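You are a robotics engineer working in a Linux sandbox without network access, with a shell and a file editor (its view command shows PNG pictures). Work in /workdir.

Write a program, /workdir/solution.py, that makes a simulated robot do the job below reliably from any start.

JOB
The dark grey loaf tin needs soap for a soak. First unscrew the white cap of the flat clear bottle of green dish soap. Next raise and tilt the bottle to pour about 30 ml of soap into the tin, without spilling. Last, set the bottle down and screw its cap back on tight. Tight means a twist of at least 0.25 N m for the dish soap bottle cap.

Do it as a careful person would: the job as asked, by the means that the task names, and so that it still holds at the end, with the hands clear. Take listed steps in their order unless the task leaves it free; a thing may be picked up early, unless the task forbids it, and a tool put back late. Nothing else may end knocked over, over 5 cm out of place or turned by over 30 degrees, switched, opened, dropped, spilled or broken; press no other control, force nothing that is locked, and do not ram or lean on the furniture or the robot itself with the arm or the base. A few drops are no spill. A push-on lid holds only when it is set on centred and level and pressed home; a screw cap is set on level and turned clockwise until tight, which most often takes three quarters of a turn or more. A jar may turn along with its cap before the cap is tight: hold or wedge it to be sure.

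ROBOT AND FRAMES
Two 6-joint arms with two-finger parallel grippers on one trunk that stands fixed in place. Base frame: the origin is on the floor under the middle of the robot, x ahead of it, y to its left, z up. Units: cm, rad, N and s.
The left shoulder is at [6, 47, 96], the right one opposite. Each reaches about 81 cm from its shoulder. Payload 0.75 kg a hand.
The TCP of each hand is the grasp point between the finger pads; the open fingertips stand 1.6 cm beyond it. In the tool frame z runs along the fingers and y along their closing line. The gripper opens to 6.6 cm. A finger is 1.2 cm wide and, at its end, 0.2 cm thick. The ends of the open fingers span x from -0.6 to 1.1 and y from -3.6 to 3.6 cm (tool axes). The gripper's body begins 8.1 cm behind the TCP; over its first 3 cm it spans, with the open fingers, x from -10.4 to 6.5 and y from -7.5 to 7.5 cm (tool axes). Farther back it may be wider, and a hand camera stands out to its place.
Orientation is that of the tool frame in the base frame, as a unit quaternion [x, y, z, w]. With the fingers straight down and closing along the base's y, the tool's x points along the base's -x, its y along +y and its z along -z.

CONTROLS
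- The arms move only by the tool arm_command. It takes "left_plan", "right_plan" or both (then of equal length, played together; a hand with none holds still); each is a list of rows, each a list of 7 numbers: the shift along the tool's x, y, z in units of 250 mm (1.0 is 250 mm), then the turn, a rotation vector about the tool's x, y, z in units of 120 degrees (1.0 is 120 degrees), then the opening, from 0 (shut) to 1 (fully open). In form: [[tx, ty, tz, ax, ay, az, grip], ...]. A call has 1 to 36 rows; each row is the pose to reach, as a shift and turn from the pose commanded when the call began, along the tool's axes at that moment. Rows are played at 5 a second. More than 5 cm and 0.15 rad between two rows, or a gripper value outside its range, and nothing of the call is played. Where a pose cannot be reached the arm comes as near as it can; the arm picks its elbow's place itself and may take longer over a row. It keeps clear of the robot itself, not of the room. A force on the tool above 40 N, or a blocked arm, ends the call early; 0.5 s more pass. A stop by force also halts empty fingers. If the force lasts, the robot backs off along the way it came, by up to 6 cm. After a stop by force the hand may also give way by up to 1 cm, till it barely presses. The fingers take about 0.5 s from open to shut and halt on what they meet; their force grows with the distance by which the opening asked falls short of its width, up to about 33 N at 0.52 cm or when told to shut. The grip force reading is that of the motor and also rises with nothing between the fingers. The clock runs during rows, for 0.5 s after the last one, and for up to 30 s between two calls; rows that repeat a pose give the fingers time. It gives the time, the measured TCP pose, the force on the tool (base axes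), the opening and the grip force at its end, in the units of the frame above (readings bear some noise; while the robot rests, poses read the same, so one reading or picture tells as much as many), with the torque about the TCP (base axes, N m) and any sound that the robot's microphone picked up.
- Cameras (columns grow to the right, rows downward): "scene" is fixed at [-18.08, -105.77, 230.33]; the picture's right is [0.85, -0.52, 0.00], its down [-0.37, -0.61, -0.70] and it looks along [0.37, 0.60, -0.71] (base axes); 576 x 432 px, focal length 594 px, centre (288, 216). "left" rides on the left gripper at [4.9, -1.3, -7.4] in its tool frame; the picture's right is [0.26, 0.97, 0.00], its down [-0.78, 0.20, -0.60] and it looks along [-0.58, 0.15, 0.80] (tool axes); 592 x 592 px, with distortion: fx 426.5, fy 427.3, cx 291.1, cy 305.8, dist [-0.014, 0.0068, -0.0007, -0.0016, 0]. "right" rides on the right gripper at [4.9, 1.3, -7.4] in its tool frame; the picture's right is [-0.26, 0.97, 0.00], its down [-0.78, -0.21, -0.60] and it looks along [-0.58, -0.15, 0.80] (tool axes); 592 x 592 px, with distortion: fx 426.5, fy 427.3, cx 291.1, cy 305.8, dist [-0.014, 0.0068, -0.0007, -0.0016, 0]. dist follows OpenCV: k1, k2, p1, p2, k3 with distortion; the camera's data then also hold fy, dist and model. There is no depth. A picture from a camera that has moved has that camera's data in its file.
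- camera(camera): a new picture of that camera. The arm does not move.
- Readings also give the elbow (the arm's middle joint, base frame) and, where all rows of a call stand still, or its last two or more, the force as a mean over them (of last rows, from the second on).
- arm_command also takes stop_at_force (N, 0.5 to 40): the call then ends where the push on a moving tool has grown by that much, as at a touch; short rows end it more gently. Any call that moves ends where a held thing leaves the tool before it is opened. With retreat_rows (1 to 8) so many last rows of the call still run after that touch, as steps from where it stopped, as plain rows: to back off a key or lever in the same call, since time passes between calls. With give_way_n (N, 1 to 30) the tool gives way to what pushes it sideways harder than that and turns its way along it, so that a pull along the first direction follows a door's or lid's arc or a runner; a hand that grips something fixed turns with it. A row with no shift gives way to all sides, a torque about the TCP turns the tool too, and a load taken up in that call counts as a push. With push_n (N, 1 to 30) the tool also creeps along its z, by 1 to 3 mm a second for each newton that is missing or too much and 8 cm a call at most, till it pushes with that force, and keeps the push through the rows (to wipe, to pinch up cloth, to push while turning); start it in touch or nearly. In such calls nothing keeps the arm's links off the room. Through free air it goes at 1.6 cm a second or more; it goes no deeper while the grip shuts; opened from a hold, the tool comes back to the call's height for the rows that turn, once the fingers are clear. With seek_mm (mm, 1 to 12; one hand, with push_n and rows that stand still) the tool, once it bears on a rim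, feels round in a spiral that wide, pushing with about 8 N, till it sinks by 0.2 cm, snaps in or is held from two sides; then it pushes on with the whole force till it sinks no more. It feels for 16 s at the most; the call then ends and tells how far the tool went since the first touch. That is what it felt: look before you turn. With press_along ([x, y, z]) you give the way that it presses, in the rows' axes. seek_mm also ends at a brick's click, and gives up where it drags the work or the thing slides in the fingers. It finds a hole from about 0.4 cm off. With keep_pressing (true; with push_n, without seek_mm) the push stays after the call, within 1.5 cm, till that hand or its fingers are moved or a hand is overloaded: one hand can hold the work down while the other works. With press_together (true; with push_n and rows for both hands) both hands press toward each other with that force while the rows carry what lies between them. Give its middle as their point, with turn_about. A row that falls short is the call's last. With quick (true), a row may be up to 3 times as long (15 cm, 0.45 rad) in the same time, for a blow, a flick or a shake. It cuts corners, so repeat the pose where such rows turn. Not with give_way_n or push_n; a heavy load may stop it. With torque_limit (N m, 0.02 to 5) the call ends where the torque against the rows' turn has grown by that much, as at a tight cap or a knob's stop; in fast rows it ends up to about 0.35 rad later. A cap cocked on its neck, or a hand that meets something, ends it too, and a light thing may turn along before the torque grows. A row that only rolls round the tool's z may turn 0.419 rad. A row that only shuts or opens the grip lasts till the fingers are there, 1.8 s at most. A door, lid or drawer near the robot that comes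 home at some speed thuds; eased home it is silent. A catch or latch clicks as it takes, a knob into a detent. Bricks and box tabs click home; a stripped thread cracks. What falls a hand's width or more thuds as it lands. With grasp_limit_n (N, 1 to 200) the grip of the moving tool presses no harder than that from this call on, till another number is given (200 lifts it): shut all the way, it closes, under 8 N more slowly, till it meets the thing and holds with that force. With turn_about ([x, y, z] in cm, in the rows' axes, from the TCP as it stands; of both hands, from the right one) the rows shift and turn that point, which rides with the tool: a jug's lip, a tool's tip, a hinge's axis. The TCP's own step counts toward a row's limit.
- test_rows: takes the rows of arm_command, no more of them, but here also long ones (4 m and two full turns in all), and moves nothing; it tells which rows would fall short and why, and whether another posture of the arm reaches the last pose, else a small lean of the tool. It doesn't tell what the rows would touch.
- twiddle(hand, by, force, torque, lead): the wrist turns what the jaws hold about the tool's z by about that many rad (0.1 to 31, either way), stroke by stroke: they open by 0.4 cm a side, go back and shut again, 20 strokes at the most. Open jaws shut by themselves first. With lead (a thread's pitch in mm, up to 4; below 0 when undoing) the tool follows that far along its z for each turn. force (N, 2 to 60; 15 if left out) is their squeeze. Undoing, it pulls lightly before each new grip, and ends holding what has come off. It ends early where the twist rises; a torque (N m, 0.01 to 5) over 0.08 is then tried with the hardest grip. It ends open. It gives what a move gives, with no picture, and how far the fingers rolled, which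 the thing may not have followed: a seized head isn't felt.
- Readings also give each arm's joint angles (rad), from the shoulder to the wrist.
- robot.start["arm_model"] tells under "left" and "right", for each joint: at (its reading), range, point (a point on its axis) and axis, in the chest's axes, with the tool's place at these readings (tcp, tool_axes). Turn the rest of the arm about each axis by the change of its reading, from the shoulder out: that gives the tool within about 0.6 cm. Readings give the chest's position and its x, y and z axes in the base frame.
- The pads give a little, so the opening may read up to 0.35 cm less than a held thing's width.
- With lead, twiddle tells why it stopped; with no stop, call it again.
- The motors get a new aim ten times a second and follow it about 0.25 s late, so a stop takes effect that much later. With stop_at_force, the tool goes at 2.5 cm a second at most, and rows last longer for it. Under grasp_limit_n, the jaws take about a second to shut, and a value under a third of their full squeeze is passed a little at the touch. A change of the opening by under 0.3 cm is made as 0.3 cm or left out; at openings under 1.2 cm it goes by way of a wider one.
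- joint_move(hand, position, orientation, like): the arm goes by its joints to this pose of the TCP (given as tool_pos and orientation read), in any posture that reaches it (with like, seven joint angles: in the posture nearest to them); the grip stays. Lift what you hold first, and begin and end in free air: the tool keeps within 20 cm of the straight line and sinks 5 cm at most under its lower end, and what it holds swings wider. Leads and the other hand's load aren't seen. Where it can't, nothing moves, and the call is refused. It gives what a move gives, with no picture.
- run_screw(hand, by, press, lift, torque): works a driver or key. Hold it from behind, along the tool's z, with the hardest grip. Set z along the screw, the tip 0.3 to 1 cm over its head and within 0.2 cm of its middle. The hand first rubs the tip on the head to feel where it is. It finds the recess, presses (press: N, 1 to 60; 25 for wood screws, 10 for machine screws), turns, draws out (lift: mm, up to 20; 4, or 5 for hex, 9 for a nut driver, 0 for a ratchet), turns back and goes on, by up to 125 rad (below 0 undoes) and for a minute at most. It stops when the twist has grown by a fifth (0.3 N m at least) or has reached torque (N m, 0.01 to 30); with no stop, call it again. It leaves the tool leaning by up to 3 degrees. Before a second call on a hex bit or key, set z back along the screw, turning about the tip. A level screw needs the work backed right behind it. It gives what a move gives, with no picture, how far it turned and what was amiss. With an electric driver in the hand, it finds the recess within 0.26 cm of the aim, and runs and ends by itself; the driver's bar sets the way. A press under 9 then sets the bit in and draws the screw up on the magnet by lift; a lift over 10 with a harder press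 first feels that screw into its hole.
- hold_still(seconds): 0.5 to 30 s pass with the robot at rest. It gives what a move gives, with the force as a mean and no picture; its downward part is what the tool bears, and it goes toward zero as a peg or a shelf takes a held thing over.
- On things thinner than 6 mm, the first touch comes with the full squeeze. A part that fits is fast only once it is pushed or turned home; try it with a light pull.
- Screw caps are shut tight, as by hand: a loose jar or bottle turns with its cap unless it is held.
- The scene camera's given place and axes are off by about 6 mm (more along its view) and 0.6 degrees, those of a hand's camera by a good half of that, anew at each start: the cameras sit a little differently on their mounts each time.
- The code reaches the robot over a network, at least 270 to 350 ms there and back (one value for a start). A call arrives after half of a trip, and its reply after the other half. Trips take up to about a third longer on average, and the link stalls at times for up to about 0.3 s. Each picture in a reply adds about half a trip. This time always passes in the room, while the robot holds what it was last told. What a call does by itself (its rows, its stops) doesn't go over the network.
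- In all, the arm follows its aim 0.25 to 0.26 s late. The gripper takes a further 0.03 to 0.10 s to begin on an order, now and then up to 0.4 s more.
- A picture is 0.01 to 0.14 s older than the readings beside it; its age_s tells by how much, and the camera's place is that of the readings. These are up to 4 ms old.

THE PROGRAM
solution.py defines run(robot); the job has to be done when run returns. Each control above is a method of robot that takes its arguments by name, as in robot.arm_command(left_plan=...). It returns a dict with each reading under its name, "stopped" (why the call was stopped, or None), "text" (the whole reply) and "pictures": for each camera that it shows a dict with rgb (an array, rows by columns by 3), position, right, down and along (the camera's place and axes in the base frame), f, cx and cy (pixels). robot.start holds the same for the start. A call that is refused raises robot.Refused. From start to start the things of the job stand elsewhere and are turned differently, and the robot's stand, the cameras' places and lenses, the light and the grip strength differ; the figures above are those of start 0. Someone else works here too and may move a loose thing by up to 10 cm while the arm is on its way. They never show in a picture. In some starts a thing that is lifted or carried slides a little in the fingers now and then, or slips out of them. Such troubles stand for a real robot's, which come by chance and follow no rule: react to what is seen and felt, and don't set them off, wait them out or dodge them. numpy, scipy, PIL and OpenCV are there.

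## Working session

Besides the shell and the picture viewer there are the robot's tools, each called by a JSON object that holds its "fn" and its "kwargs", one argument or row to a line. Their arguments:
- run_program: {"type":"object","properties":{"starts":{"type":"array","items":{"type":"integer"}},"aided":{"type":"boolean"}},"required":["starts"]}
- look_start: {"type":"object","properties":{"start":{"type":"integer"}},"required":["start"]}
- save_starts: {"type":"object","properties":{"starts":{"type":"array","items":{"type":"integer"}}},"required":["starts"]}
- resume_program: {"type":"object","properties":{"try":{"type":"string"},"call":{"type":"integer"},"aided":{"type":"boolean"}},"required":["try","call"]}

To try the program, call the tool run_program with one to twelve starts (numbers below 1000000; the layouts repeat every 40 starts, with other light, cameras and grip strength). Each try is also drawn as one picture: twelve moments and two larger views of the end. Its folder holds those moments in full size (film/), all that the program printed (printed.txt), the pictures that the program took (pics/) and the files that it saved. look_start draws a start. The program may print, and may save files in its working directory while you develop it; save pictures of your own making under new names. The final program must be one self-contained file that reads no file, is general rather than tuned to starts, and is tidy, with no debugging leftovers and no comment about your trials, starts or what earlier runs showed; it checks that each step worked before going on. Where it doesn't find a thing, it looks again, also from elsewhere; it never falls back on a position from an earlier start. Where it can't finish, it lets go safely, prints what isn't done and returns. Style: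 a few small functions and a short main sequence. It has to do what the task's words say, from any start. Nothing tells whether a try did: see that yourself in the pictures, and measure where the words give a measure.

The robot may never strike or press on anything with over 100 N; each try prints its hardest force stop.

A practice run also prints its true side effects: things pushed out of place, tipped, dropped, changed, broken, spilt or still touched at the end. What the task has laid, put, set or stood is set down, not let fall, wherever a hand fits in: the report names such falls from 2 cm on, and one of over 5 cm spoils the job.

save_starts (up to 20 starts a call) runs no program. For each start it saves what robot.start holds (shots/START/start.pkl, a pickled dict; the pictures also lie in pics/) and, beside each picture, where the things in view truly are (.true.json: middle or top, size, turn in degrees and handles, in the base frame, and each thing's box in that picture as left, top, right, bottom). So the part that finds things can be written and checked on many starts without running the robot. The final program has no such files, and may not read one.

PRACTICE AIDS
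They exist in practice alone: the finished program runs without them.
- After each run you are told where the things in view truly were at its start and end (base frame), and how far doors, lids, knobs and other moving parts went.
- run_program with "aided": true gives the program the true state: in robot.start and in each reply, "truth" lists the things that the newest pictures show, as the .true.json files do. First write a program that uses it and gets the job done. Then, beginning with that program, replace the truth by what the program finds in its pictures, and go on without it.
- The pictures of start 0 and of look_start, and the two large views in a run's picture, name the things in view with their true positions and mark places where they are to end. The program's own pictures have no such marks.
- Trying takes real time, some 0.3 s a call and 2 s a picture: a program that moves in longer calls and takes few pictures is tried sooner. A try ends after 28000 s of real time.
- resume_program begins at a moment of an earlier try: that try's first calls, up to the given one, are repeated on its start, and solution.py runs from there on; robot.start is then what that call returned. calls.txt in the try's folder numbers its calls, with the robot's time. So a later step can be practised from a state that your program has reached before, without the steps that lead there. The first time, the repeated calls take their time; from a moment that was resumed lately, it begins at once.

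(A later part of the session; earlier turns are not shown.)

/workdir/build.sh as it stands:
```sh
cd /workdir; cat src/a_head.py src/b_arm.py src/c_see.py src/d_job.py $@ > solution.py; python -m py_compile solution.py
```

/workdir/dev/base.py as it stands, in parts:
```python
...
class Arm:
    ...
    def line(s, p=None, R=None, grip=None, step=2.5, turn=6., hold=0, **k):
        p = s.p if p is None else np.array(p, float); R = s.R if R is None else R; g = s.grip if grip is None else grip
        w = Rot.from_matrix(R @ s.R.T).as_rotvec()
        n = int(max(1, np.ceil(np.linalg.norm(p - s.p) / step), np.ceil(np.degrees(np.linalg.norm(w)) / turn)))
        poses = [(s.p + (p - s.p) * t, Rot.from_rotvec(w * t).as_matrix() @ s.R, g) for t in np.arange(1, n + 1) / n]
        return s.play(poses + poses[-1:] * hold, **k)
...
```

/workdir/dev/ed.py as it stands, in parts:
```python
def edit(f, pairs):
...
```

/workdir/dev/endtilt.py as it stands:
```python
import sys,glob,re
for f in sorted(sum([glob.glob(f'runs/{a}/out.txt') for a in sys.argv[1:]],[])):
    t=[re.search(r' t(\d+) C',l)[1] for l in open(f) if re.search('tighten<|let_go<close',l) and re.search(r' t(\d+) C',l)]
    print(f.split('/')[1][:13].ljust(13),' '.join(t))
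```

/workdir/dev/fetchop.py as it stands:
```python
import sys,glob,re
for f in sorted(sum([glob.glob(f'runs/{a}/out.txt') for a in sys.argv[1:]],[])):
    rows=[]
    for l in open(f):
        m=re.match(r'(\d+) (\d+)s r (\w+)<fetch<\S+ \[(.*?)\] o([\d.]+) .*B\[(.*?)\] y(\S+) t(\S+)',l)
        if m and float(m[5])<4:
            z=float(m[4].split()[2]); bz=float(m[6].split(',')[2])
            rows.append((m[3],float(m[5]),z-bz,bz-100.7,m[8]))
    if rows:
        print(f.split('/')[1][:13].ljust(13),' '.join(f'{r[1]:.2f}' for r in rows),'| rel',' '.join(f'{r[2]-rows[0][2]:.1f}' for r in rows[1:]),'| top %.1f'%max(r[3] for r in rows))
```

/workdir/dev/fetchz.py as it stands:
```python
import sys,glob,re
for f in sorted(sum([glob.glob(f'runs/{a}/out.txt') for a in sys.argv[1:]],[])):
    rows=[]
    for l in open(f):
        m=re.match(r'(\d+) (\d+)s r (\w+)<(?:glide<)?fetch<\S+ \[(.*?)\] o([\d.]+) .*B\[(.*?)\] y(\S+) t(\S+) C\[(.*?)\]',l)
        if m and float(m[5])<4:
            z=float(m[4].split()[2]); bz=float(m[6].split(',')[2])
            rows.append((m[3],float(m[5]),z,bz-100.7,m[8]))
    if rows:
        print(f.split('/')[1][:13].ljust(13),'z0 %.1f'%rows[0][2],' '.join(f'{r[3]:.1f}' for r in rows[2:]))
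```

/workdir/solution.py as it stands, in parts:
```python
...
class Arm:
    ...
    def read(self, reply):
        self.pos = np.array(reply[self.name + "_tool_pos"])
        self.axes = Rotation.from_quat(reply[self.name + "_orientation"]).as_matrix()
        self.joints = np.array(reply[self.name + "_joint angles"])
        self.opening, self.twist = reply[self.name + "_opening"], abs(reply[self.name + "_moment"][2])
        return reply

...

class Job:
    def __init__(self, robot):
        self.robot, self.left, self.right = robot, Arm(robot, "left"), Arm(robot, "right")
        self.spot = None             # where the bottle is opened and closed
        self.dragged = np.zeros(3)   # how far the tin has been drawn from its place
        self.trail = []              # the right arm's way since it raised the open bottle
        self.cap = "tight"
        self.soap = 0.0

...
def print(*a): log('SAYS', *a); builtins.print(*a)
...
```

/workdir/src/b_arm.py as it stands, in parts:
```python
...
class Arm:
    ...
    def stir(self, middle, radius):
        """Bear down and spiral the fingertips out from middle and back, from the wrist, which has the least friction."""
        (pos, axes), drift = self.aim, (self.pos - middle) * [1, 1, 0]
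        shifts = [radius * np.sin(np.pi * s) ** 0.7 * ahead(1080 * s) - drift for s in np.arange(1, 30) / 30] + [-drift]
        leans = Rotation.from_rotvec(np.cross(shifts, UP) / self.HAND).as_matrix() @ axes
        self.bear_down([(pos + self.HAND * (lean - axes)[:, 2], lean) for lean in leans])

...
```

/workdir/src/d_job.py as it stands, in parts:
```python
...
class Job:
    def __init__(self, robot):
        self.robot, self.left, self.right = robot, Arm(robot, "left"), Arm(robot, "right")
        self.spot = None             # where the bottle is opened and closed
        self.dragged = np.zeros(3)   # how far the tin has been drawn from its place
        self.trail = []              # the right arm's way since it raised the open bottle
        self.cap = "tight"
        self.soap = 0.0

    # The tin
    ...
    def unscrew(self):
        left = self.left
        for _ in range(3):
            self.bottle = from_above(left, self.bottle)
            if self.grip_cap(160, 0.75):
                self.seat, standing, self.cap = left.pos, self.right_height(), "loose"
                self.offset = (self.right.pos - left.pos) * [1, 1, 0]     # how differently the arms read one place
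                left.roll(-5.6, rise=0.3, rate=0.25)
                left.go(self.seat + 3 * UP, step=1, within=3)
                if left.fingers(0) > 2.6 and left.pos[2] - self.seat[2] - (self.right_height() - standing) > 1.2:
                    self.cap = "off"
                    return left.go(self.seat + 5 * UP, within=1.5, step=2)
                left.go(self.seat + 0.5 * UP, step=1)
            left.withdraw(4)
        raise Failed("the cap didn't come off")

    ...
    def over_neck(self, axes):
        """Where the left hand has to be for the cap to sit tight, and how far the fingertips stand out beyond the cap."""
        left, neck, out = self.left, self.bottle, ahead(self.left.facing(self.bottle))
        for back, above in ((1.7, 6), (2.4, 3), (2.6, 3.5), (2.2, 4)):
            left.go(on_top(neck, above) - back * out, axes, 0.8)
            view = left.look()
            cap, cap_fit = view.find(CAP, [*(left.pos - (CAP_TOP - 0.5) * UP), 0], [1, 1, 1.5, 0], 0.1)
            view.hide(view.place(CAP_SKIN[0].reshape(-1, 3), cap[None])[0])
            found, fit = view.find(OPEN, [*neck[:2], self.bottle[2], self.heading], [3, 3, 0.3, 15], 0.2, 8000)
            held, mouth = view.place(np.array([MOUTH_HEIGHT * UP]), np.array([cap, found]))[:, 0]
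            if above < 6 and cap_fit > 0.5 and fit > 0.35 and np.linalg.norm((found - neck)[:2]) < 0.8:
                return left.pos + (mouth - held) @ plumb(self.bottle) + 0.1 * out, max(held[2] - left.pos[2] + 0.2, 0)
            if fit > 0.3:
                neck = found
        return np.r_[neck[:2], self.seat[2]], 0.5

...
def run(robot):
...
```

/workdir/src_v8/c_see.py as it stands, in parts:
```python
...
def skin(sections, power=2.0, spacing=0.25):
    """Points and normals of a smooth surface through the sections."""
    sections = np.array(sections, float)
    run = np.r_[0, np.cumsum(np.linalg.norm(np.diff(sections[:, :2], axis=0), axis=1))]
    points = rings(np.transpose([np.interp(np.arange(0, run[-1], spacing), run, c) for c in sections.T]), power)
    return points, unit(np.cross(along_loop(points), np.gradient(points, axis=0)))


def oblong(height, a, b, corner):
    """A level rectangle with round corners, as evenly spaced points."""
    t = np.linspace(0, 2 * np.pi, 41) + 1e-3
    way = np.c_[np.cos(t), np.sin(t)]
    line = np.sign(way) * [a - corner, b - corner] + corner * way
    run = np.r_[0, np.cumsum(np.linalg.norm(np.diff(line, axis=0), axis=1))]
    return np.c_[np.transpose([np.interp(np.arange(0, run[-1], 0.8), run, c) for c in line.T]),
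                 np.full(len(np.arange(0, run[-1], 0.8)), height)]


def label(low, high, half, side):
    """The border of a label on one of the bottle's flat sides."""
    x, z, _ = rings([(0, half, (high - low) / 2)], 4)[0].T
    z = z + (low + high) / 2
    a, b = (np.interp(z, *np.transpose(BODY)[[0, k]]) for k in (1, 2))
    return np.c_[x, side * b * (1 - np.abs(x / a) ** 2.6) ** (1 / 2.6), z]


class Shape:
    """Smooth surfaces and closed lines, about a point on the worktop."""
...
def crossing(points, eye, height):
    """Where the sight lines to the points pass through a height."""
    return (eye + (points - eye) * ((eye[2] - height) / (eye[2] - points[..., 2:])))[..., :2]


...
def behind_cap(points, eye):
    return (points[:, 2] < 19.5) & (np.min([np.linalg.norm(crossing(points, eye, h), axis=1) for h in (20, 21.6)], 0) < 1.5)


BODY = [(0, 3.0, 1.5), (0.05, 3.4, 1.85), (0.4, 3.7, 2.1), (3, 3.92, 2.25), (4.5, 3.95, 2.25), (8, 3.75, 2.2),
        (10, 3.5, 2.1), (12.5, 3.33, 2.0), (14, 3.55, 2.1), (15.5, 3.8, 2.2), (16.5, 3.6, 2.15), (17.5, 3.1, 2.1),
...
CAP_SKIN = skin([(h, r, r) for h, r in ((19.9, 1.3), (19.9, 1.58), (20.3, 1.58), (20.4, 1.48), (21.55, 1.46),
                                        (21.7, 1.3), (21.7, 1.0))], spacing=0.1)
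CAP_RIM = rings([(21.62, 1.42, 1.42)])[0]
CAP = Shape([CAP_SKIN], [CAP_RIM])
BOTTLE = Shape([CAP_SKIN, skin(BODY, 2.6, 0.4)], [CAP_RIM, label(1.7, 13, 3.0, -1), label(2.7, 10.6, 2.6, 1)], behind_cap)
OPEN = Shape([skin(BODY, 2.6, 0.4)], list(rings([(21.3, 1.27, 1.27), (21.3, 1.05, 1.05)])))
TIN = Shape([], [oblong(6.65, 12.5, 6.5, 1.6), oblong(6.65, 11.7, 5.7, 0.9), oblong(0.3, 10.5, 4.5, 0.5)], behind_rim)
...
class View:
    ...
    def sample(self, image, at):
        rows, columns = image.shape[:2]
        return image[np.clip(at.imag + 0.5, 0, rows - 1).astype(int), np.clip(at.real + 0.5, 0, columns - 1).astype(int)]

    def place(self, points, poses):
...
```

{"fn": "run_program", "kwargs": {
  "starts": [116,120,121,122,123,124,125,126,127,128,129,130],
  "aided": true
}}

```text
start 116: the program ran to its end; ended at 483 s after 210 calls; force stops 0; side effects: none; picture: runs/055_start116/film.png
truly, at the start (base frame, cm): dish soap bottle middle [66.7, -22.2, 100.7], turned -91.0 degrees; loaf tin middle [57.0, 17.0, 93.5], turned 0.0 degrees; dish brush middle [32.0, 70.0, 92.0], turned -90.0 degrees; mug of coffee middle [59.0, 61.5, 94.7], turned -120.0 degrees; porridge bowl middle [60.5, 33.5, 93.4], turned -90.0 degrees; used fork middle [60.0, 46.0, 91.1], turned -6.0 degrees; greasy spoon middle [60.0, 51.0, 90.9], turned 3.0 degrees; dish soap bottle cap middle [66.7, -22.2, 110.8], turned -91.0 degrees
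truly, at the end (base frame, cm): dish soap bottle middle [31.9, 19.3, 100.7], turned -113.0 degrees; loaf tin middle [57.0, 17.0, 93.5], turned 0.0 degrees; dish soap bottle cap middle [31.9, 19.3, 110.8], turned -114.0 degrees; top drawer middle [47.5, 8.4, 77.4], slid to 0.0 (shut 0.0, open 42.0); dish brush middle [32.0, 70.0, 92.0], turned -90.0 degrees
truly, parts that move: tap spout turns from 0 (shut) to -70 (open) degrees: 0 at the start, 0 to 0 on the way, 0 at the end; tap lever turns from 0 (shut) to 26 (open) degrees: 0 at the start, 0 to 0 on the way, 0 at the end; spray bottle trigger turns from 0 (shut) to 20 (open) degrees: -0 at the start, -0 to -0 on the way, -0 at the end; top drawer slides from 0 (shut) to 420 (open) mm: 0 at the start, 0 to 0 on the way, 0 at the end; kettle lid turns from 0 (shut) to 82 (open) degrees: -0 at the start, -0 to -0 on the way, -0 at the end; kettle switch turns from 0 (shut) to 14 (open) degrees: 0 at the start, 0 to 0 on the way, 0 at the end
About 28 ml of 30 ml are in the tin; the cap is tight.

start 120: the program ran to its end; ended at 434 s after 201 calls; force stops 0; side effects: none; picture: runs/055_start120/film.png
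truly, at the start (base frame, cm): dish soap bottle middle [58.4, -13.4, 100.7], turned 140.0 degrees; loaf tin middle [57.4, 20.9, 93.5], turned 9.0 degrees; dish brush middle [37.0, 75.0, 92.0], turned -90.0 degrees; porridge bowl middle [65.5, 38.5, 93.4], turned -90.0 degrees; dish soap bottle cap middle [58.4, -13.4, 110.8], turned 140.0 degrees
truly, at the end (base frame, cm): dish soap bottle middle [35.9, 20.2, 100.7], turned -119.0 degrees; loaf tin middle [57.4, 20.9, 93.5], turned 9.0 degrees; dish soap bottle cap middle [35.9, 20.2, 110.8], turned -64.0 degrees; dish brush middle [37.0, 75.0, 92.0], turned -90.0 degrees
truly, parts that move: tap lever turns from 0 (shut) to 26 (open) degrees: 0 at the start, 0 to 0 on the way, 0 at the end; tap temperature collar turns from 0 (shut) to 88 (open) degrees: -0 at the start, -0 to -0 on the way, -0 at the end; tap spout turns from 0 (shut) to -70 (open) degrees: 0 at the start, 0 to 0 on the way, 0 at the end; top drawer slides from 0 (shut) to 420 (open) mm: 0 at the start, 0 to 0 on the way, 0 at the end
About 28 ml of 30 ml are in the tin; the cap is tight.

start 121: the program ran to its end; ended at 434 s after 196 calls; force stops 0; side effects: none; picture: runs/055_start121/film.png
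truly, at the start (base frame, cm): dish soap bottle middle [48.3, -7.8, 100.7], turned 42.0 degrees; loaf tin middle [53.1, 14.1, 93.5], turned -82.0 degrees; porridge bowl middle [60.5, 43.5, 93.4], turned -90.0 degrees; dish brush middle [32.0, 80.0, 92.0], turned -90.0 degrees; used fork middle [60.0, 56.0, 91.1], turned -6.0 degrees; dish soap bottle cap middle [48.3, -7.8, 110.8], turned 42.0 degrees; greasy spoon middle [60.0, 61.0, 90.9], turned 3.0 degrees; mug of coffee middle [59.0, 71.5, 94.7], turned -120.0 degrees
truly, at the end (base frame, cm): dish soap bottle middle [31.8, 19.1, 100.7], turned 69.0 degrees; loaf tin middle [53.1, 14.1, 93.5], turned -81.0 degrees; dish soap bottle cap middle [31.8, 19.1, 110.8], turned 119.0 degrees; top drawer middle [47.5, 18.4, 77.4], slid to 0.0 (shut 0.0, open 42.0); dish brush middle [32.0, 80.0, 92.0], turned -90.0 degrees; porridge bowl middle [60.5, 43.5, 93.4], turned -90.0 degrees
truly, parts that move: top drawer slides from 0 (shut) to 420 (open) mm: 0 at the start, 0 to 0 on the way, 0 at the end; spray bottle trigger turns from 0 (shut) to 20 (open) degrees: -0 at the start, -0 to -0 on the way, -0 at the end
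About 30 ml of 30 ml are in the tin; the cap is tight.

start 122: the program ran to its end; ended at 443 s after 196 calls; force stops 0; side effects: none; picture: runs/055_start122/film.png
truly, at the start (base frame, cm): dish soap bottle middle [58.8, -12.9, 100.7], turned -6.0 degrees; loaf tin middle [52.0, 17.0, 93.5], turned -90.0 degrees; dish brush middle [32.0, 75.0, 92.0], turned -90.0 degrees; porridge bowl middle [60.5, 38.5, 93.4], turned -90.0 degrees; used fork middle [60.0, 51.0, 91.1], turned -6.0 degrees; mug of coffee middle [59.0, 66.5, 94.7], turned -120.0 degrees; greasy spoon middle [60.0, 56.0, 90.9], turned 3.0 degrees; dish soap bottle cap middle [58.8, -12.9, 110.8], turned -6.0 degrees
truly, at the end (base frame, cm): dish soap bottle middle [32.3, 19.9, 100.7], turned 69.0 degrees; loaf tin middle [52.0, 17.0, 93.5], turned -90.0 degrees; dish soap bottle cap middle [32.3, 19.9, 110.8], turned 129.0 degrees; porridge bowl middle [60.5, 38.5, 93.4], turned -90.0 degrees
truly, parts that move: tap spout turns from 0 (shut) to -70 (open) degrees: 0 at the start, 0 to 0 on the way, 0 at the end; tap lever turns from 0 (shut) to 26 (open) degrees: 0 at the start, 0 to 0 on the way, 0 at the end; tap temperature collar turns from 0 (shut) to 88 (open) degrees: -0 at the start, -0 to -0 on the way, -0 at the end; top drawer slides from 0 (shut) to 420 (open) mm: 0 at the start, 0 to 0 on the way, 0 at the end; spray bottle trigger turns from 0 (shut) to 20 (open) degrees: -0 at the start, -0 to -0 on the way, -0 at the end; kettle switch turns from 0 (shut) to 14 (open) degrees: 0 at the start, 0 to 0 on the way, 0 at the end
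About 29 ml of 30 ml are in the tin; the cap is tight.

start 123: the program ran to its end; ended at 447 s after 192 calls; force stops 0; side effects: none; picture: runs/055_start123/film.png
truly, at the start (base frame, cm): dish soap bottle middle [67.7, -16.9, 100.7], turned 115.0 degrees; loaf tin middle [58.3, 18.2, 93.5], turned -7.0 degrees; dish brush middle [37.0, 75.0, 92.0], turned -90.0 degrees; porridge bowl middle [65.5, 38.5, 93.4], turned -90.0 degrees
truly, at the end (base frame, cm): dish soap bottle middle [35.9, 21.9, 100.7], turned -114.0 degrees; loaf tin middle [58.3, 18.2, 93.5], turned -7.0 degrees; dish soap bottle cap middle [35.9, 21.9, 110.8], turned -68.0 degrees; top drawer middle [52.5, 13.4, 77.4], slid to 0.0 (shut 0.0, open 42.0); dish brush middle [37.0, 75.0, 92.0], turned -90.0 degrees
truly, parts that move: tap spout turns from 0 (shut) to -70 (open) degrees: 0 at the start, 0 to 0 on the way, 0 at the end; tap lever turns from 0 (shut) to 26 (open) degrees: 0 at the start, 0 to 0 on the way, 0 at the end; tap temperature collar turns from 0 (shut) to 88 (open) degrees: -0 at the start, -0 to -0 on the way, -0 at the end; top drawer slides from 0 (shut) to 420 (open) mm: 0 at the start, 0 to 0 on the way, 0 at the end; kettle switch turns from 0 (shut) to 14 (open) degrees: 0 at the start, 0 to 0 on the way, 0 at the end; spray bottle trigger turns from 0 (shut) to 20 (open) degrees: -0 at the start, -0 to -0 on the way, -0 at the end
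About 29 ml of 30 ml are in the tin; the cap is tight.

start 124: the program ran to its end; ended at 452 s after 198 calls; force stops 0; side effects: none; picture: runs/055_start124/film.png
truly, at the start (base frame, cm): dish soap bottle middle [68.7, -18.0, 100.7], turned -29.0 degrees; loaf tin middle [53.1, 8.1, 93.5], turned -80.0 degrees; dish brush middle [32.0, 70.0, 92.0], turned -90.0 degrees; mug of coffee middle [59.0, 61.5, 94.7], turned -120.0 degrees; porridge bowl middle [60.5, 33.5, 93.4], turned -90.0 degrees; used fork middle [60.0, 46.0, 91.1], turned -6.0 degrees; dish soap bottle cap middle [68.7, -18.0, 110.8], turned -29.0 degrees; greasy spoon middle [60.0, 51.0, 90.9], turned 3.0 degrees
truly, at the end (base frame, cm): dish soap bottle middle [31.2, 21.3, 100.7], turned 71.0 degrees; loaf tin middle [53.1, 8.1, 93.5], turned -80.0 degrees; dish soap bottle cap middle [31.2, 21.3, 110.8], turned 125.0 degrees
truly, parts that move: tap spout turns from 0 (shut) to -70 (open) degrees: 0 at the start, 0 to 0 on the way, 0 at the end; tap lever turns from 0 (shut) to 26 (open) degrees: 0 at the start, 0 to 0 on the way, 0 at the end; tap temperature collar turns from 0 (shut) to 88 (open) degrees: -0 at the start, -0 to -0 on the way, -0 at the end; top drawer slides from 0 (shut) to 420 (open) mm: 0 at the start, 0 to 0 on the way, 0 at the end; kettle switch turns from 0 (shut) to 14 (open) degrees: 0 at the start, 0 to 0 on the way, 0 at the end; kettle lid turns from 0 (shut) to 82 (open) degrees: -0 at the start, -0 to -0 on the way, -0 at the end; spray bottle trigger turns from 0 (shut) to 20 (open) degrees: -0 at the start, -0 to -0 on the way, -0 at the end
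About 30 ml of 30 ml are in the tin; the cap is tight.

start 125: the program ran to its end; ended at 450 s after 196 calls; force stops 0; side effects: none; picture: runs/055_start125/film.png
truly, at the start (base frame, cm): dish soap bottle middle [59.4, -22.9, 100.7], turned -58.0 degrees; loaf tin middle [52.6, 16.6, 93.5], turned -173.0 degrees; dish brush middle [32.0, 70.0, 92.0], turned -90.0 degrees; dish soap bottle cap middle [59.4, -22.9, 110.8], turned -58.0 degrees; mug of coffee middle [59.0, 61.5, 94.7], turned -120.0 degrees; porridge bowl middle [60.5, 33.5, 93.4], turned -90.0 degrees; used fork middle [60.0, 46.0, 91.1], turned -6.0 degrees; greasy spoon middle [60.0, 51.0, 90.9], turned 3.0 degrees
truly, at the end (base frame, cm): dish soap bottle middle [29.7, 18.9, 100.7], turned 70.0 degrees; loaf tin middle [52.6, 16.6, 93.5], turned -173.0 degrees; dish soap bottle cap middle [29.7, 18.9, 110.8], turned 128.0 degrees; dish brush middle [32.0, 70.0, 92.0], turned -90.0 degrees; top drawer middle [47.5, 8.4, 77.4], slid to 0.0 (shut 0.0, open 42.0)
truly, parts that move: tap spout turns from 0 (shut) to -70 (open) degrees: 0 at the start, 0 to 0 on the way, 0 at the end; tap lever turns from 0 (shut) to 26 (open) degrees: 0 at the start, 0 to 0 on the way, 0 at the end; tap temperature collar turns from 0 (shut) to 88 (open) degrees: -0 at the start, -0 to -0 on the way, -0 at the end; top drawer slides from 0 (shut) to 420 (open) mm: 0 at the start, 0 to 0 on the way, 0 at the end; kettle switch turns from 0 (shut) to 14 (open) degrees: 0 at the start, 0 to 0 on the way, 0 at the end; kettle lid turns from 0 (shut) to 82 (open) degrees: -0 at the start, -0 to -0 on the way, -0 at the end; spray bottle trigger turns from 0 (shut) to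 20 (open) degrees: -0 at the start, -0 to -0 on the way, -0 at the end
About 29 ml of 30 ml are in the tin; the cap is tight.

start 126: the program ran to its end; ended at 481 s after 210 calls; force stops 0; side effects: none; picture: runs/055_start126/film.png
truly, at the start (base frame, cm): dish soap bottle middle [62.4, -10.0, 100.7], turned 102.0 degrees; loaf tin middle [53.7, 11.9, 93.5], turned 79.0 degrees; porridge bowl middle [60.5, 43.5, 93.4], turned -90.0 degrees; dish brush middle [32.0, 80.0, 92.0], turned -90.0 degrees; used fork middle [60.0, 56.0, 91.1], turned -6.0 degrees; greasy spoon middle [60.0, 61.0, 90.9], turned 3.0 degrees; mug of coffee middle [59.0, 71.5, 94.7], turned -120.0 degrees
truly, at the end (base frame, cm): dish soap bottle middle [34.5, 19.4, 100.7], turned 64.0 degrees; loaf tin middle [53.7, 11.9, 93.5], turned 79.0 degrees; dish soap bottle cap middle [34.5, 19.4, 110.8], turned 115.0 degrees; top drawer middle [47.5, 18.4, 77.4], slid to 0.0 (shut 0.0, open 42.0); dish brush middle [32.0, 80.0, 92.0], turned -90.0 degrees; porridge bowl middle [60.5, 43.5, 93.4], turned -90.0 degrees; used mug middle [71.0, 6.5, 94.7], turned -140.0 degrees
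truly, parts that move: tap spout turns from 0 (shut) to -70 (open) degrees: 0 at the start, 0 to 0 on the way, 0 at the end; tap lever turns from 0 (shut) to 26 (open) degrees: 0 at the start, 0 to 0 on the way, 0 at the end; tap temperature collar turns from 0 (shut) to 88 (open) degrees: -0 at the start, -0 to -0 on the way, -0 at the end; top drawer slides from 0 (shut) to 420 (open) mm: 0 at the start, 0 to 0 on the way, 0 at the end; second drawer slides from 0 (shut) to 420 (open) mm: 0 at the start, 0 to 0 on the way, 0 at the end
About 29 ml of 30 ml are in the tin; the cap is tight.

start 127: the program ran to its end; ended at 478 s after 213 calls; force stops 0; side effects: none; picture: runs/055_start127/film.png
truly, at the start (base frame, cm): dish soap bottle middle [53.5, -7.5, 100.7], turned -102.0 degrees; loaf tin middle [50.7, 16.9, 93.5], turned 106.0 degrees; porridge bowl middle [60.5, 43.5, 93.4], turned -90.0 degrees; dish brush middle [32.0, 80.0, 92.0], turned -90.0 degrees; used fork middle [60.0, 56.0, 91.1], turned -6.0 degrees; greasy spoon middle [60.0, 61.0, 90.9], turned 3.0 degrees; mug of coffee middle [59.0, 71.5, 94.7], turned -120.0 degrees
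truly, at the end (base frame, cm): dish soap bottle middle [31.8, 18.6, 100.7], turned -115.0 degrees; loaf tin middle [50.7, 16.9, 93.5], turned 106.0 degrees; dish soap bottle cap middle [31.8, 18.6, 110.8], turned -60.0 degrees; top drawer middle [47.5, 18.4, 77.4], slid to 0.0 (shut 0.0, open 42.0); porridge bowl middle [60.5, 43.5, 93.4], turned -90.0 degrees
truly, parts that move: tap lever turns from 0 (shut) to 26 (open) degrees: 0 at the start, 0 to 0 on the way, 0 at the end; top drawer slides from 0 (shut) to 420 (open) mm: 0 at the start, 0 to 0 on the way, 0 at the end; tap temperature collar turns from 0 (shut) to 88 (open) degrees: -0 at the start, -0 to -0 on the way, -0 at the end; second drawer slides from 0 (shut) to 420 (open) mm: 0 at the start, 0 to 0 on the way, 0 at the end; spray bottle trigger turns from 0 (shut) to 20 (open) degrees: -0 at the start, -0 to -0 on the way, -0 at the end
About 30 ml of 30 ml are in the tin; the cap is tight.

start 128: the program ran to its end; ended at 477 s after 217 calls; force stops 0; side effects: none; picture: runs/055_start128/film.png
truly, at the start (base frame, cm): dish soap bottle middle [46.6, -11.1, 100.7], turned 17.0 degrees; loaf tin middle [53.4, 16.1, 93.5], turned 94.0 degrees; dish brush middle [32.0, 75.0, 92.0], turned -90.0 degrees; porridge bowl middle [60.5, 38.5, 93.4], turned -90.0 degrees; dish soap bottle cap middle [46.6, -11.1, 110.8], turned 17.0 degrees; used fork middle [60.0, 51.0, 91.1], turned -6.0 degrees; mug of coffee middle [59.0, 66.5, 94.7], turned -120.0 degrees; greasy spoon middle [60.0, 56.0, 90.9], turned 3.0 degrees
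truly, at the end (base frame, cm): dish soap bottle middle [31.6, 19.4, 100.7], turned 66.0 degrees; loaf tin middle [53.4, 16.1, 93.5], turned 94.0 degrees; dish soap bottle cap middle [31.6, 19.4, 110.8], turned 122.0 degrees; porridge bowl middle [60.5, 38.5, 93.4], turned -90.0 degrees
truly, parts that move: top drawer slides from 0 (shut) to 420 (open) mm: 0 at the start, 0 to 0 on the way, 0 at the end; spray bottle trigger turns from 0 (shut) to 20 (open) degrees: -0 at the start, -0 to -0 on the way, -0 at the end; kettle switch turns from 0 (shut) to 14 (open) degrees: 0 at the start, 0 to 0 on the way, 0 at the end
About 29 ml of 30 ml are in the tin; the cap is tight.

start 129: the program ran to its end; ended at 468 s after 210 calls; force stops 0; side effects: none; picture: runs/055_start129/film.png
truly, at the start (base frame, cm): dish soap bottle middle [51.4, -2.8, 100.7], turned 35.0 degrees; loaf tin middle [52.0, 27.0, 93.5], turned -90.0 degrees; porridge bowl middle [60.5, 48.5, 93.4], turned -90.0 degrees; dish brush middle [32.0, 85.0, 92.0], turned -90.0 degrees; used fork middle [60.0, 61.0, 91.1], turned -6.0 degrees
truly, at the end (base frame, cm): dish soap bottle middle [33.6, 18.6, 100.7], turned 69.0 degrees; loaf tin middle [52.0, 27.0, 93.5], turned -90.0 degrees; dish soap bottle cap middle [33.6, 18.6, 110.8], turned 128.0 degrees; top drawer middle [47.5, 23.4, 77.4], slid to 0.0 (shut 0.0, open 42.0); porridge bowl middle [60.5, 48.5, 93.4], turned -90.0 degrees
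truly, parts that move: tap lever turns from 0 (shut) to 26 (open) degrees: 0 at the start, 0 to 0 on the way, 0 at the end; top drawer slides from 0 (shut) to 420 (open) mm: 0 at the start, 0 to 0 on the way, 0 at the end; spray bottle trigger turns from 0 (shut) to 20 (open) degrees: -0 at the start, -0 to -0 on the way, -0 at the end; second drawer slides from 0 (shut) to 420 (open) mm: 0 at the start, 0 to 0 on the way, 0 at the end
About 29 ml of 30 ml are in the tin; the cap is tight.

start 130: the program ran to its end; ended at 439 s after 196 calls; force stops 0; side effects: none; picture: runs/055_start130/film.png
truly, at the start (base frame, cm): dish soap bottle middle [60.2, -20.9, 100.7], turned -99.0 degrees; loaf tin middle [57.6, 16.0, 93.5], turned 179.0 degrees; dish brush middle [32.0, 70.0, 92.0], turned -90.0 degrees; dish soap bottle cap middle [60.2, -20.9, 110.8], turned -99.0 degrees; mug of coffee middle [59.0, 61.5, 94.7], turned -120.0 degrees; porridge bowl middle [60.5, 33.5, 93.4], turned -90.0 degrees; used fork middle [60.0, 46.0, 91.1], turned -6.0 degrees; greasy spoon middle [60.0, 51.0, 90.9], turned 3.0 degrees
truly, at the end (base frame, cm): dish soap bottle middle [31.6, 19.9, 100.7], turned -113.0 degrees; loaf tin middle [57.6, 16.0, 93.5], turned 179.0 degrees; dish soap bottle cap middle [31.6, 19.9, 110.8], turned -58.0 degrees; top drawer middle [47.5, 8.4, 77.4], slid to 0.0 (shut 0.0, open 42.0)
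truly, parts that move: tap spout turns from 0 (shut) to -70 (open) degrees: 0 at the start, 0 to 0 on the way, 0 at the end; tap lever turns from 0 (shut) to 26 (open) degrees: 0 at the start, 0 to 0 on the way, 0 at the end; tap temperature collar turns from 0 (shut) to 88 (open) degrees: -0 at the start, -0 to -0 on the way, -0 at the end; top drawer slides from 0 (shut) to 420 (open) mm: 0 at the start, 0 to 0 on the way, 0 at the end; kettle lid turns from 0 (shut) to 82 (open) degrees: -0 at the start, -0 to -0 on the way, -0 at the end; kettle switch turns from 0 (shut) to 14 (open) degrees: 0 at the start, 0 to 0 on the way, 0 at the end; spray bottle trigger turns from 0 (shut) to 20 (open) degrees: -0 at the start, -0 to -0 on the way, -0 at the end
About 30 ml of 30 ml are in the tin; the cap is tight.
```

```bash
cd /workdir; python dev/sum.py 055 | cut -c1-260; python dev/fetchz.py "055_*"; python dev/fetchop.py "055_*" | sed 's/.*| rel/rel/'; python dev/endtilt.py "055_*"
```

```text
116 483s T.65 B.43 C.69 O.44 stir1 str2 Mz.59 B[31.9,19.3,100.7] y-113 t0 C[110.8] y-114 t0 | 2@PIC1; 2@PIC8; dry8 7,8,16,17,23,24,28 at[-0.8 -0.3] off[0.0 0.9] shown0.9
120 434s T.80 B.46 C.74 O.48 stir1 str2 Mz.45,.5 B[35.9,20.2,100.7] y-119 t0 C[110.8] y-64 t0 | dry7 3,9,13,18,22,24,28 at[-5.1 -1.2] off[-0.5 0.8] shown1.0
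121 434s T.62 B.52 C.76 O.46 stir1 str2 Mz.47,.53 B[31.8,19.1,100.7] y69 t0 C[110.8] y119 t0 | dry9 2,7,9,13,19,21,26,26,30 at[0.9 0.9] off[1.2 0.5] shown0.9
122 443s T.70 B.49 C.75 O.45 stir1 str2 Mz.54,.57 B[32.3,19.9,100.7] y69 t0 C[110.8] y129 t0 | dry8 2,6,9,13,17,22,24,29 at[-1.3 -0.3] off[-1.3 0.4] shown0.9
123 447s T.77 B.48 C.68 O.45 stir1 str2 Mz.38,.54 B[35.9,21.9,100.7] y-114 t0 C[110.8] y-68 t0 | dry8 5,11,13,16,22,22,29 at[-2.5 -1.0] off[-0.9 -0.4] shown1.0
124 452s T.69 B.53 C.80 O.43 stir1 str2 Mz.33,.51 B[31.2,21.3,100.7] y71 t0 C[110.8] y125 t0 | dry7 1,5,8,12,16,20,22,26,28,30 at[0.3 1.7] off[-0.8 -1.6] shown0.9
125 450s T.82 B.47 C.77 O.47 stir1 str3 Mz.14,.55,.53 B[29.7,18.9,100.7] y70 t0 C[110.8] y128 t0 | dry8 7,11,16,18,22,26,29 at[1.1 -0.4] off[-0.8 -0.8] shown1.0
126 481s T.73 B.52 C.78 O.46 stir1 str2 Mz.5,.53 B[34.5,19.4,100.7] y64 t0 C[110.8] y115 t0 | dry9 4,7,12,17,18,24,26,29 at[-1.2 -0.5] off[-1.3 0.2] shown0.8
127 477s T.73 B.53 C.67 O.46 stir1 str3 Mz.25,.53,.5 B[31.8,18.6,100.7] y-115 t0 C[110.8] y-60 t0 | dry8 2,6,9,15,19,23,25,27,30 at[-0.5 -0.0] off[0.5 -0.1] shown1.0
128 477s T.65 B.47 C.71 O.48 stir1 str2 Mz.5,.55 B[31.6,19.4,100.7] y66 t0 C[110.8] y122 t0 | dry10 9,9,17,17,21,24,27,29 at[-0.7 0.3] off[0.5 -0.6] shown0.9
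129 468s T.75 B.51 C.80 O.45 stir1 str2 Mz.51,.5 B[33.6,18.6,100.7] y69 t0 C[110.8] y128 t0 | dry8 4,8,11,15,17,21,25,29 at[-7.2 1.0] off[0.0 1.2] shown0.8
130 439s T.74 B.48 C.76 O.44 stir1 str2 Mz.36,.6 B[31.6,19.9,100.7] y-113 t0 C[110.8] y-58 t0 | dry7 6,8,13,17,20,24,30 at[-3.1 0.6] off[1.1 -0.3] shown1.0
055_start116  z0 111.1 0.0 0.0 0.0 0.0 0.0 0.0 0.0 0.0 0.3 -0.1 -0.1 0.1 0.0 0.0
055_start120  z0 111.5 0.6 0.9 1.0 0.6 1.2 1.1 1.0 1.2 0.0 0.0
055_start121  z0 110.4 0.5 0.9 1.2 0.7 1.0 1.1 1.0 0.2 0.0
055_start122  z0 111.4 0.4 1.1 1.4 1.2 1.0 0.5 0.7 0.8 0.2 0.0
055_start123  z0 111.2 0.1 1.0 1.3 0.9 1.0 0.4 0.9 0.7 0.8 0.0 0.0
055_start124  z0 111.0 0.3 0.4 0.3 0.5 1.0 1.1 1.4 1.1 1.0 0.6 0.5 0.0 0.0
055_start125  z0 111.1 0.0 1.1 1.1 1.5 1.1 1.2 1.3 0.9 1.1 0.1 0.0
055_start126  z0 110.8 0.7 1.6 2.0 1.8 1.3 1.1 1.0 1.1 1.3 0.0 0.0
055_start127  z0 110.5 0.5 1.2 1.3 1.3 0.6 0.8 0.5 0.0 0.0
055_start128  z0 111.4 0.3 1.2 0.9 0.9 1.3 0.8 1.1 0.0 0.0
055_start129  z0 111.4 0.2 0.9 0.1 0.1 0.1 0.1 0.1 0.1
055_start130  z0 109.7 0.0 0.7 1.0 1.0 0.8 1.1 1.0 0.9 0.0 0.0
rel 0.0 0.0 1.4 0.4 0.4 | top 0.0
rel 0.0 0.1 0.1 -0.3 -0.3 | top 0.9
rel 0.0 0.0 0.1 -0.3 -0.3 | top 0.9
rel 0.0 0.0 -0.0 -0.0 0.0 | top 1.1
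rel 0.0 -0.0 0.1 0.3 0.3 | top 1.0
rel 0.0 0.0 0.0 0.0 0.0 0.4 0.4 | top 0.5
rel 0.0 0.0 0.0 -0.1 0.0 | top 1.1
rel 0.0 0.0 -0.0 -0.1 -0.1 | top 1.6
rel -0.0 0.0 -0.1 0.3 0.3 | top 1.2
rel 0.0 0.0 0.0 0.0 0.0 | top 1.2
rel 0.0 0.0 0.1 1.2 1.2 | top 0.9
rel 0.1 0.0 -0.0 -0.1 -0.2 | top 0.7
055_start116  1 1 1 1 1 1 1 1 1 1 1 1 1 0 0 0 0 0
055_start120  3 2 2 2 2 2 2 2 2 2 2 2 2 0 0 0 0 0 0
055_start121  1 0 0 0 0 0 0 0 0 0 0 0 0 0 0 0 0 0
055_start122  1 1 1 6 5 4 4 4 4 4 4 4 4 1 0 0 0 0
055_start123  2 1 1 1 1 1 1 1 1 1 1 1 1 0 0 0 0 0
055_start124  2 1 1 1 1 1 1 1 1 1 1 1 1 1 0 0 0 0
055_start125  2 1 1 1 1 1 1 1 1 1 1 2 2 2 2 2 2 2 0 0 0 0 0
055_start126  1 1 1 1 1 1 1 1 1 1 1 1 1 0 0 0 0 0
055_start127  1 0 0 0 0 1 1 1 1 1 1 1 1 1 1 1 1 1 0 0 0 0 0
055_start128  0 0 0 0 0 0 0 0 0 0 0 0 1 0 0 0 0 0
055_start129  1 1 1 1 1 1 1 1 1 1 1 1 1 0 0 0 0 0
055_start130  4 3 3 3 3 1 1 1 1 1 1 1 1 0 0 0 0 0
```

View /workdir/runs/055_start128/film.png

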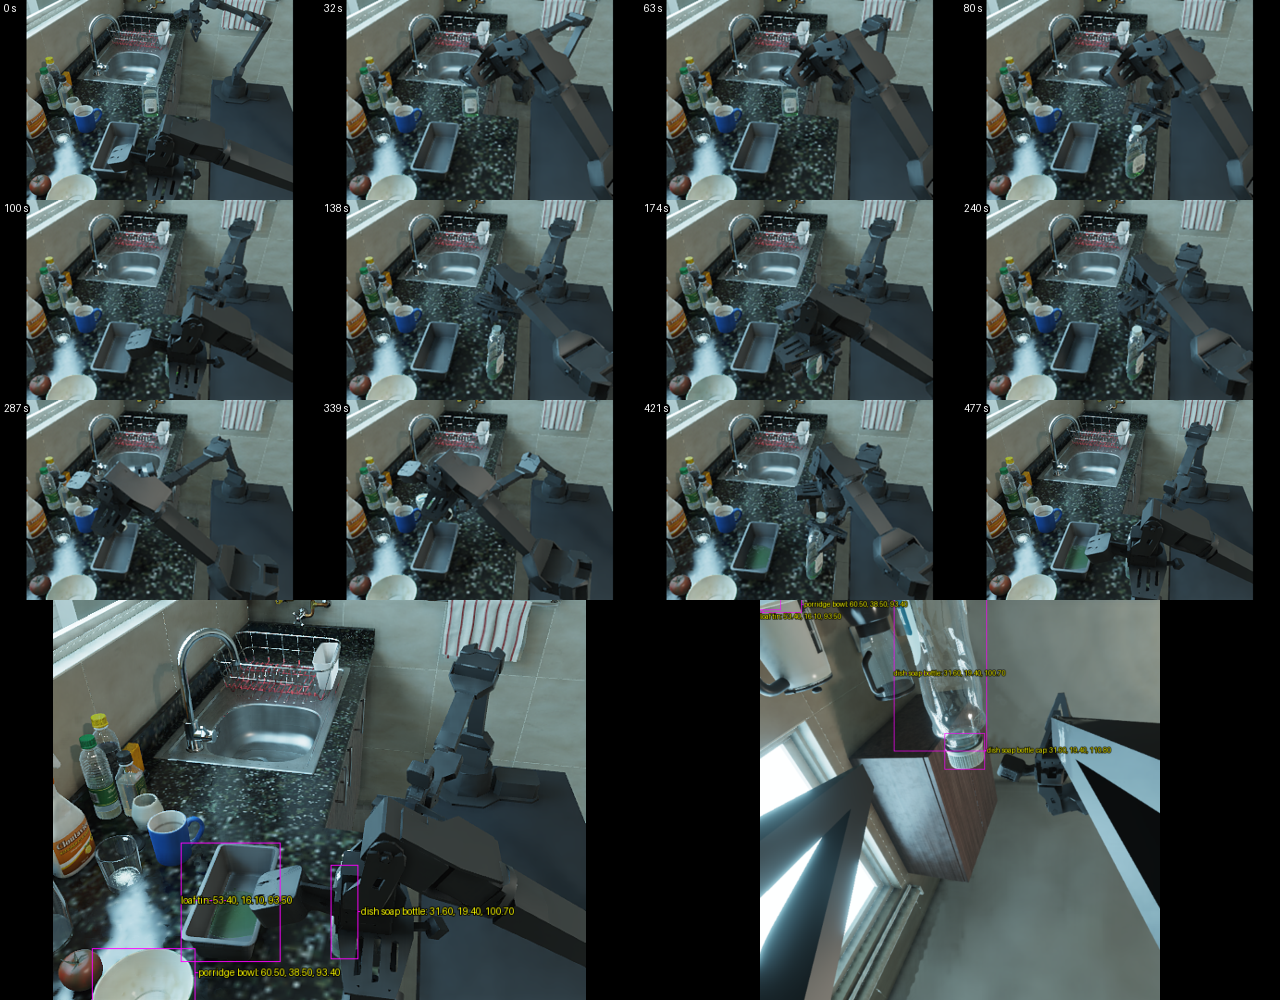

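```bash
cd /workdir && sh build.sh && awk 'length>120{print FILENAME": "FNR": "length}' src/*.py; python -m pyflakes solution.py 2>&1 | head; python - <<'E'
import re
s=open('/workdir/solution.py').read()
for n in set(re.findall(r'\b[A-Z][A-Z_]{2,}\b',s))|set(re.findall(r'def (\w+)',s)):
    if len(re.findall(r'\b'+n+r'\b',s))<2: print('once:',n)
print(sorted(set(re.findall(r'self\.(\w+)',s[s.index('class Job'):]))-set(re.findall(r'def (\w+)',s))))
E
```

```text
src/b_arm.py: 177: 121
src/c_see.py: 71: 124
src/c_see.py: 81: 122
src/c_see.py: 127: 121
src/d_job.py: 413: 122
python3.13: No module named pyflakes
once: ZYZ
['bottle', 'cap', 'dragged', 'heading', 'left', 'level', 'offset', 'right', 'robot', 'seat', 'soap', 'spot', 'stand', 'tin', 'trail', 'upright']
```

```bash
cd /workdir && python - <<'E'
import sys; sys.path.insert(0,'dev')
from ed import edit
edit('src/b_arm.py',[('''"""Bear down and spiral the fingertips out from middle and back, from the wrist, which has the least friction."""''',
 '''"""Bear down and spiral the fingertips out from middle and back, by the wrist, where friction is least."""''')])
edit('src/c_see.py',[
("""    return (points[:, 2] < 19.5) & (np.min([np.linalg.norm(crossing(points, eye, h), axis=1) for h in (20, 21.6)], 0) < 1.5)
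""","""    off_axis = np.min([np.linalg.norm(crossing(points, eye, height), axis=1) for height in (20, 21.6)], axis=0)
    return (points[:, 2] < 19.5) & (off_axis < 1.5)
"""),
("""BOTTLE = Shape([CAP_SKIN, skin(BODY, 2.6, 0.4)], [CAP_RIM, label(1.7, 13, 3.0, -1), label(2.7, 10.6, 2.6, 1)], behind_cap)
OPEN = Shape([skin(BODY, 2.6, 0.4)], list""","""BODY_SKIN = skin(BODY, 2.6, 0.4)
BOTTLE = Shape([CAP_SKIN, BODY_SKIN], [CAP_RIM, label(1.7, 13, 3.0, -1), label(2.7, 10.6, 2.6, 1)], behind_cap)
OPEN = Shape([BODY_SKIN], list"""),
("""        rows, columns = image.shape[:2]
        return image[np.clip(at.imag + 0.5, 0, rows - 1).astype(int), np.clip(at.real + 0.5, 0, columns - 1).astype(int)]
""","""        rows, columns = np.clip(at.imag + 0.5, 0, image.shape[0] - 1), np.clip(at.real + 0.5, 0, image.shape[1] - 1)
        return image[rows.astype(int), columns.astype(int)]
"""),
("""    return np.c_[np.transpose([np.interp(np.arange(0, run[-1], 0.8), run, c) for c in line.T]),
                 np.full(len(np.arange(0, run[-1], 0.8)), height)]
""","""    steps = np.arange(0, run[-1], 0.8)
    return np.c_[np.interp(steps, run, line[:, 0]), np.interp(steps, run, line[:, 1]), np.full(len(steps), height)]
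"""),
("""BODY = [(0, 3.0""","""# The bottle's sections, as (height, half length, half width).
BODY = [(0, 3.0"""),
])
edit('src/d_job.py',[
('''"""Where the left hand has to be for the cap to sit tight, and how far the fingertips stand out beyond the cap."""''',
 '''"""Where the left hand has to be for the cap to sit tight, and how far its fingertips stand out beyond it."""'''),
("""        self.spot = None             # where the bottle is opened and closed
        self.dragged = np.zeros(3)   # how far the tin has been drawn from its place
        self.trail = []              # the right arm's way since it raised the open bottle
        self.cap = "tight"
        self.soap = 0.0
""","""        self.tin = self.bottle = None        # poses, as the left arm sees them
        self.spot = self.heading = None      # where the bottle is opened and closed, and the right arm's way to it
        self.upright = self.level = None     # the left hand's axes, truly plumb; the turn that levels the right hand
        self.stand = self.seat = None        # the right hand's pose on the standing bottle; the left's place on the cap
        self.offset = None                   # how differently the two arms read one place
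        self.dragged = np.zeros(3)           # how far the tin has been drawn from its place
        self.trail = []                      # the right arm's way since it raised the open bottle
        self.cap, self.soap = "tight", 0.0
"""),
("* [1, 1, 0]     # how differently the arms read one place\n","* [1, 1, 0]\n"),
])
E
sh build.sh && awk 'length>120{print FILENAME": "FNR": "length}' src/*.py; sh build.sh dev/hook.py
```

```text
(no output)
```

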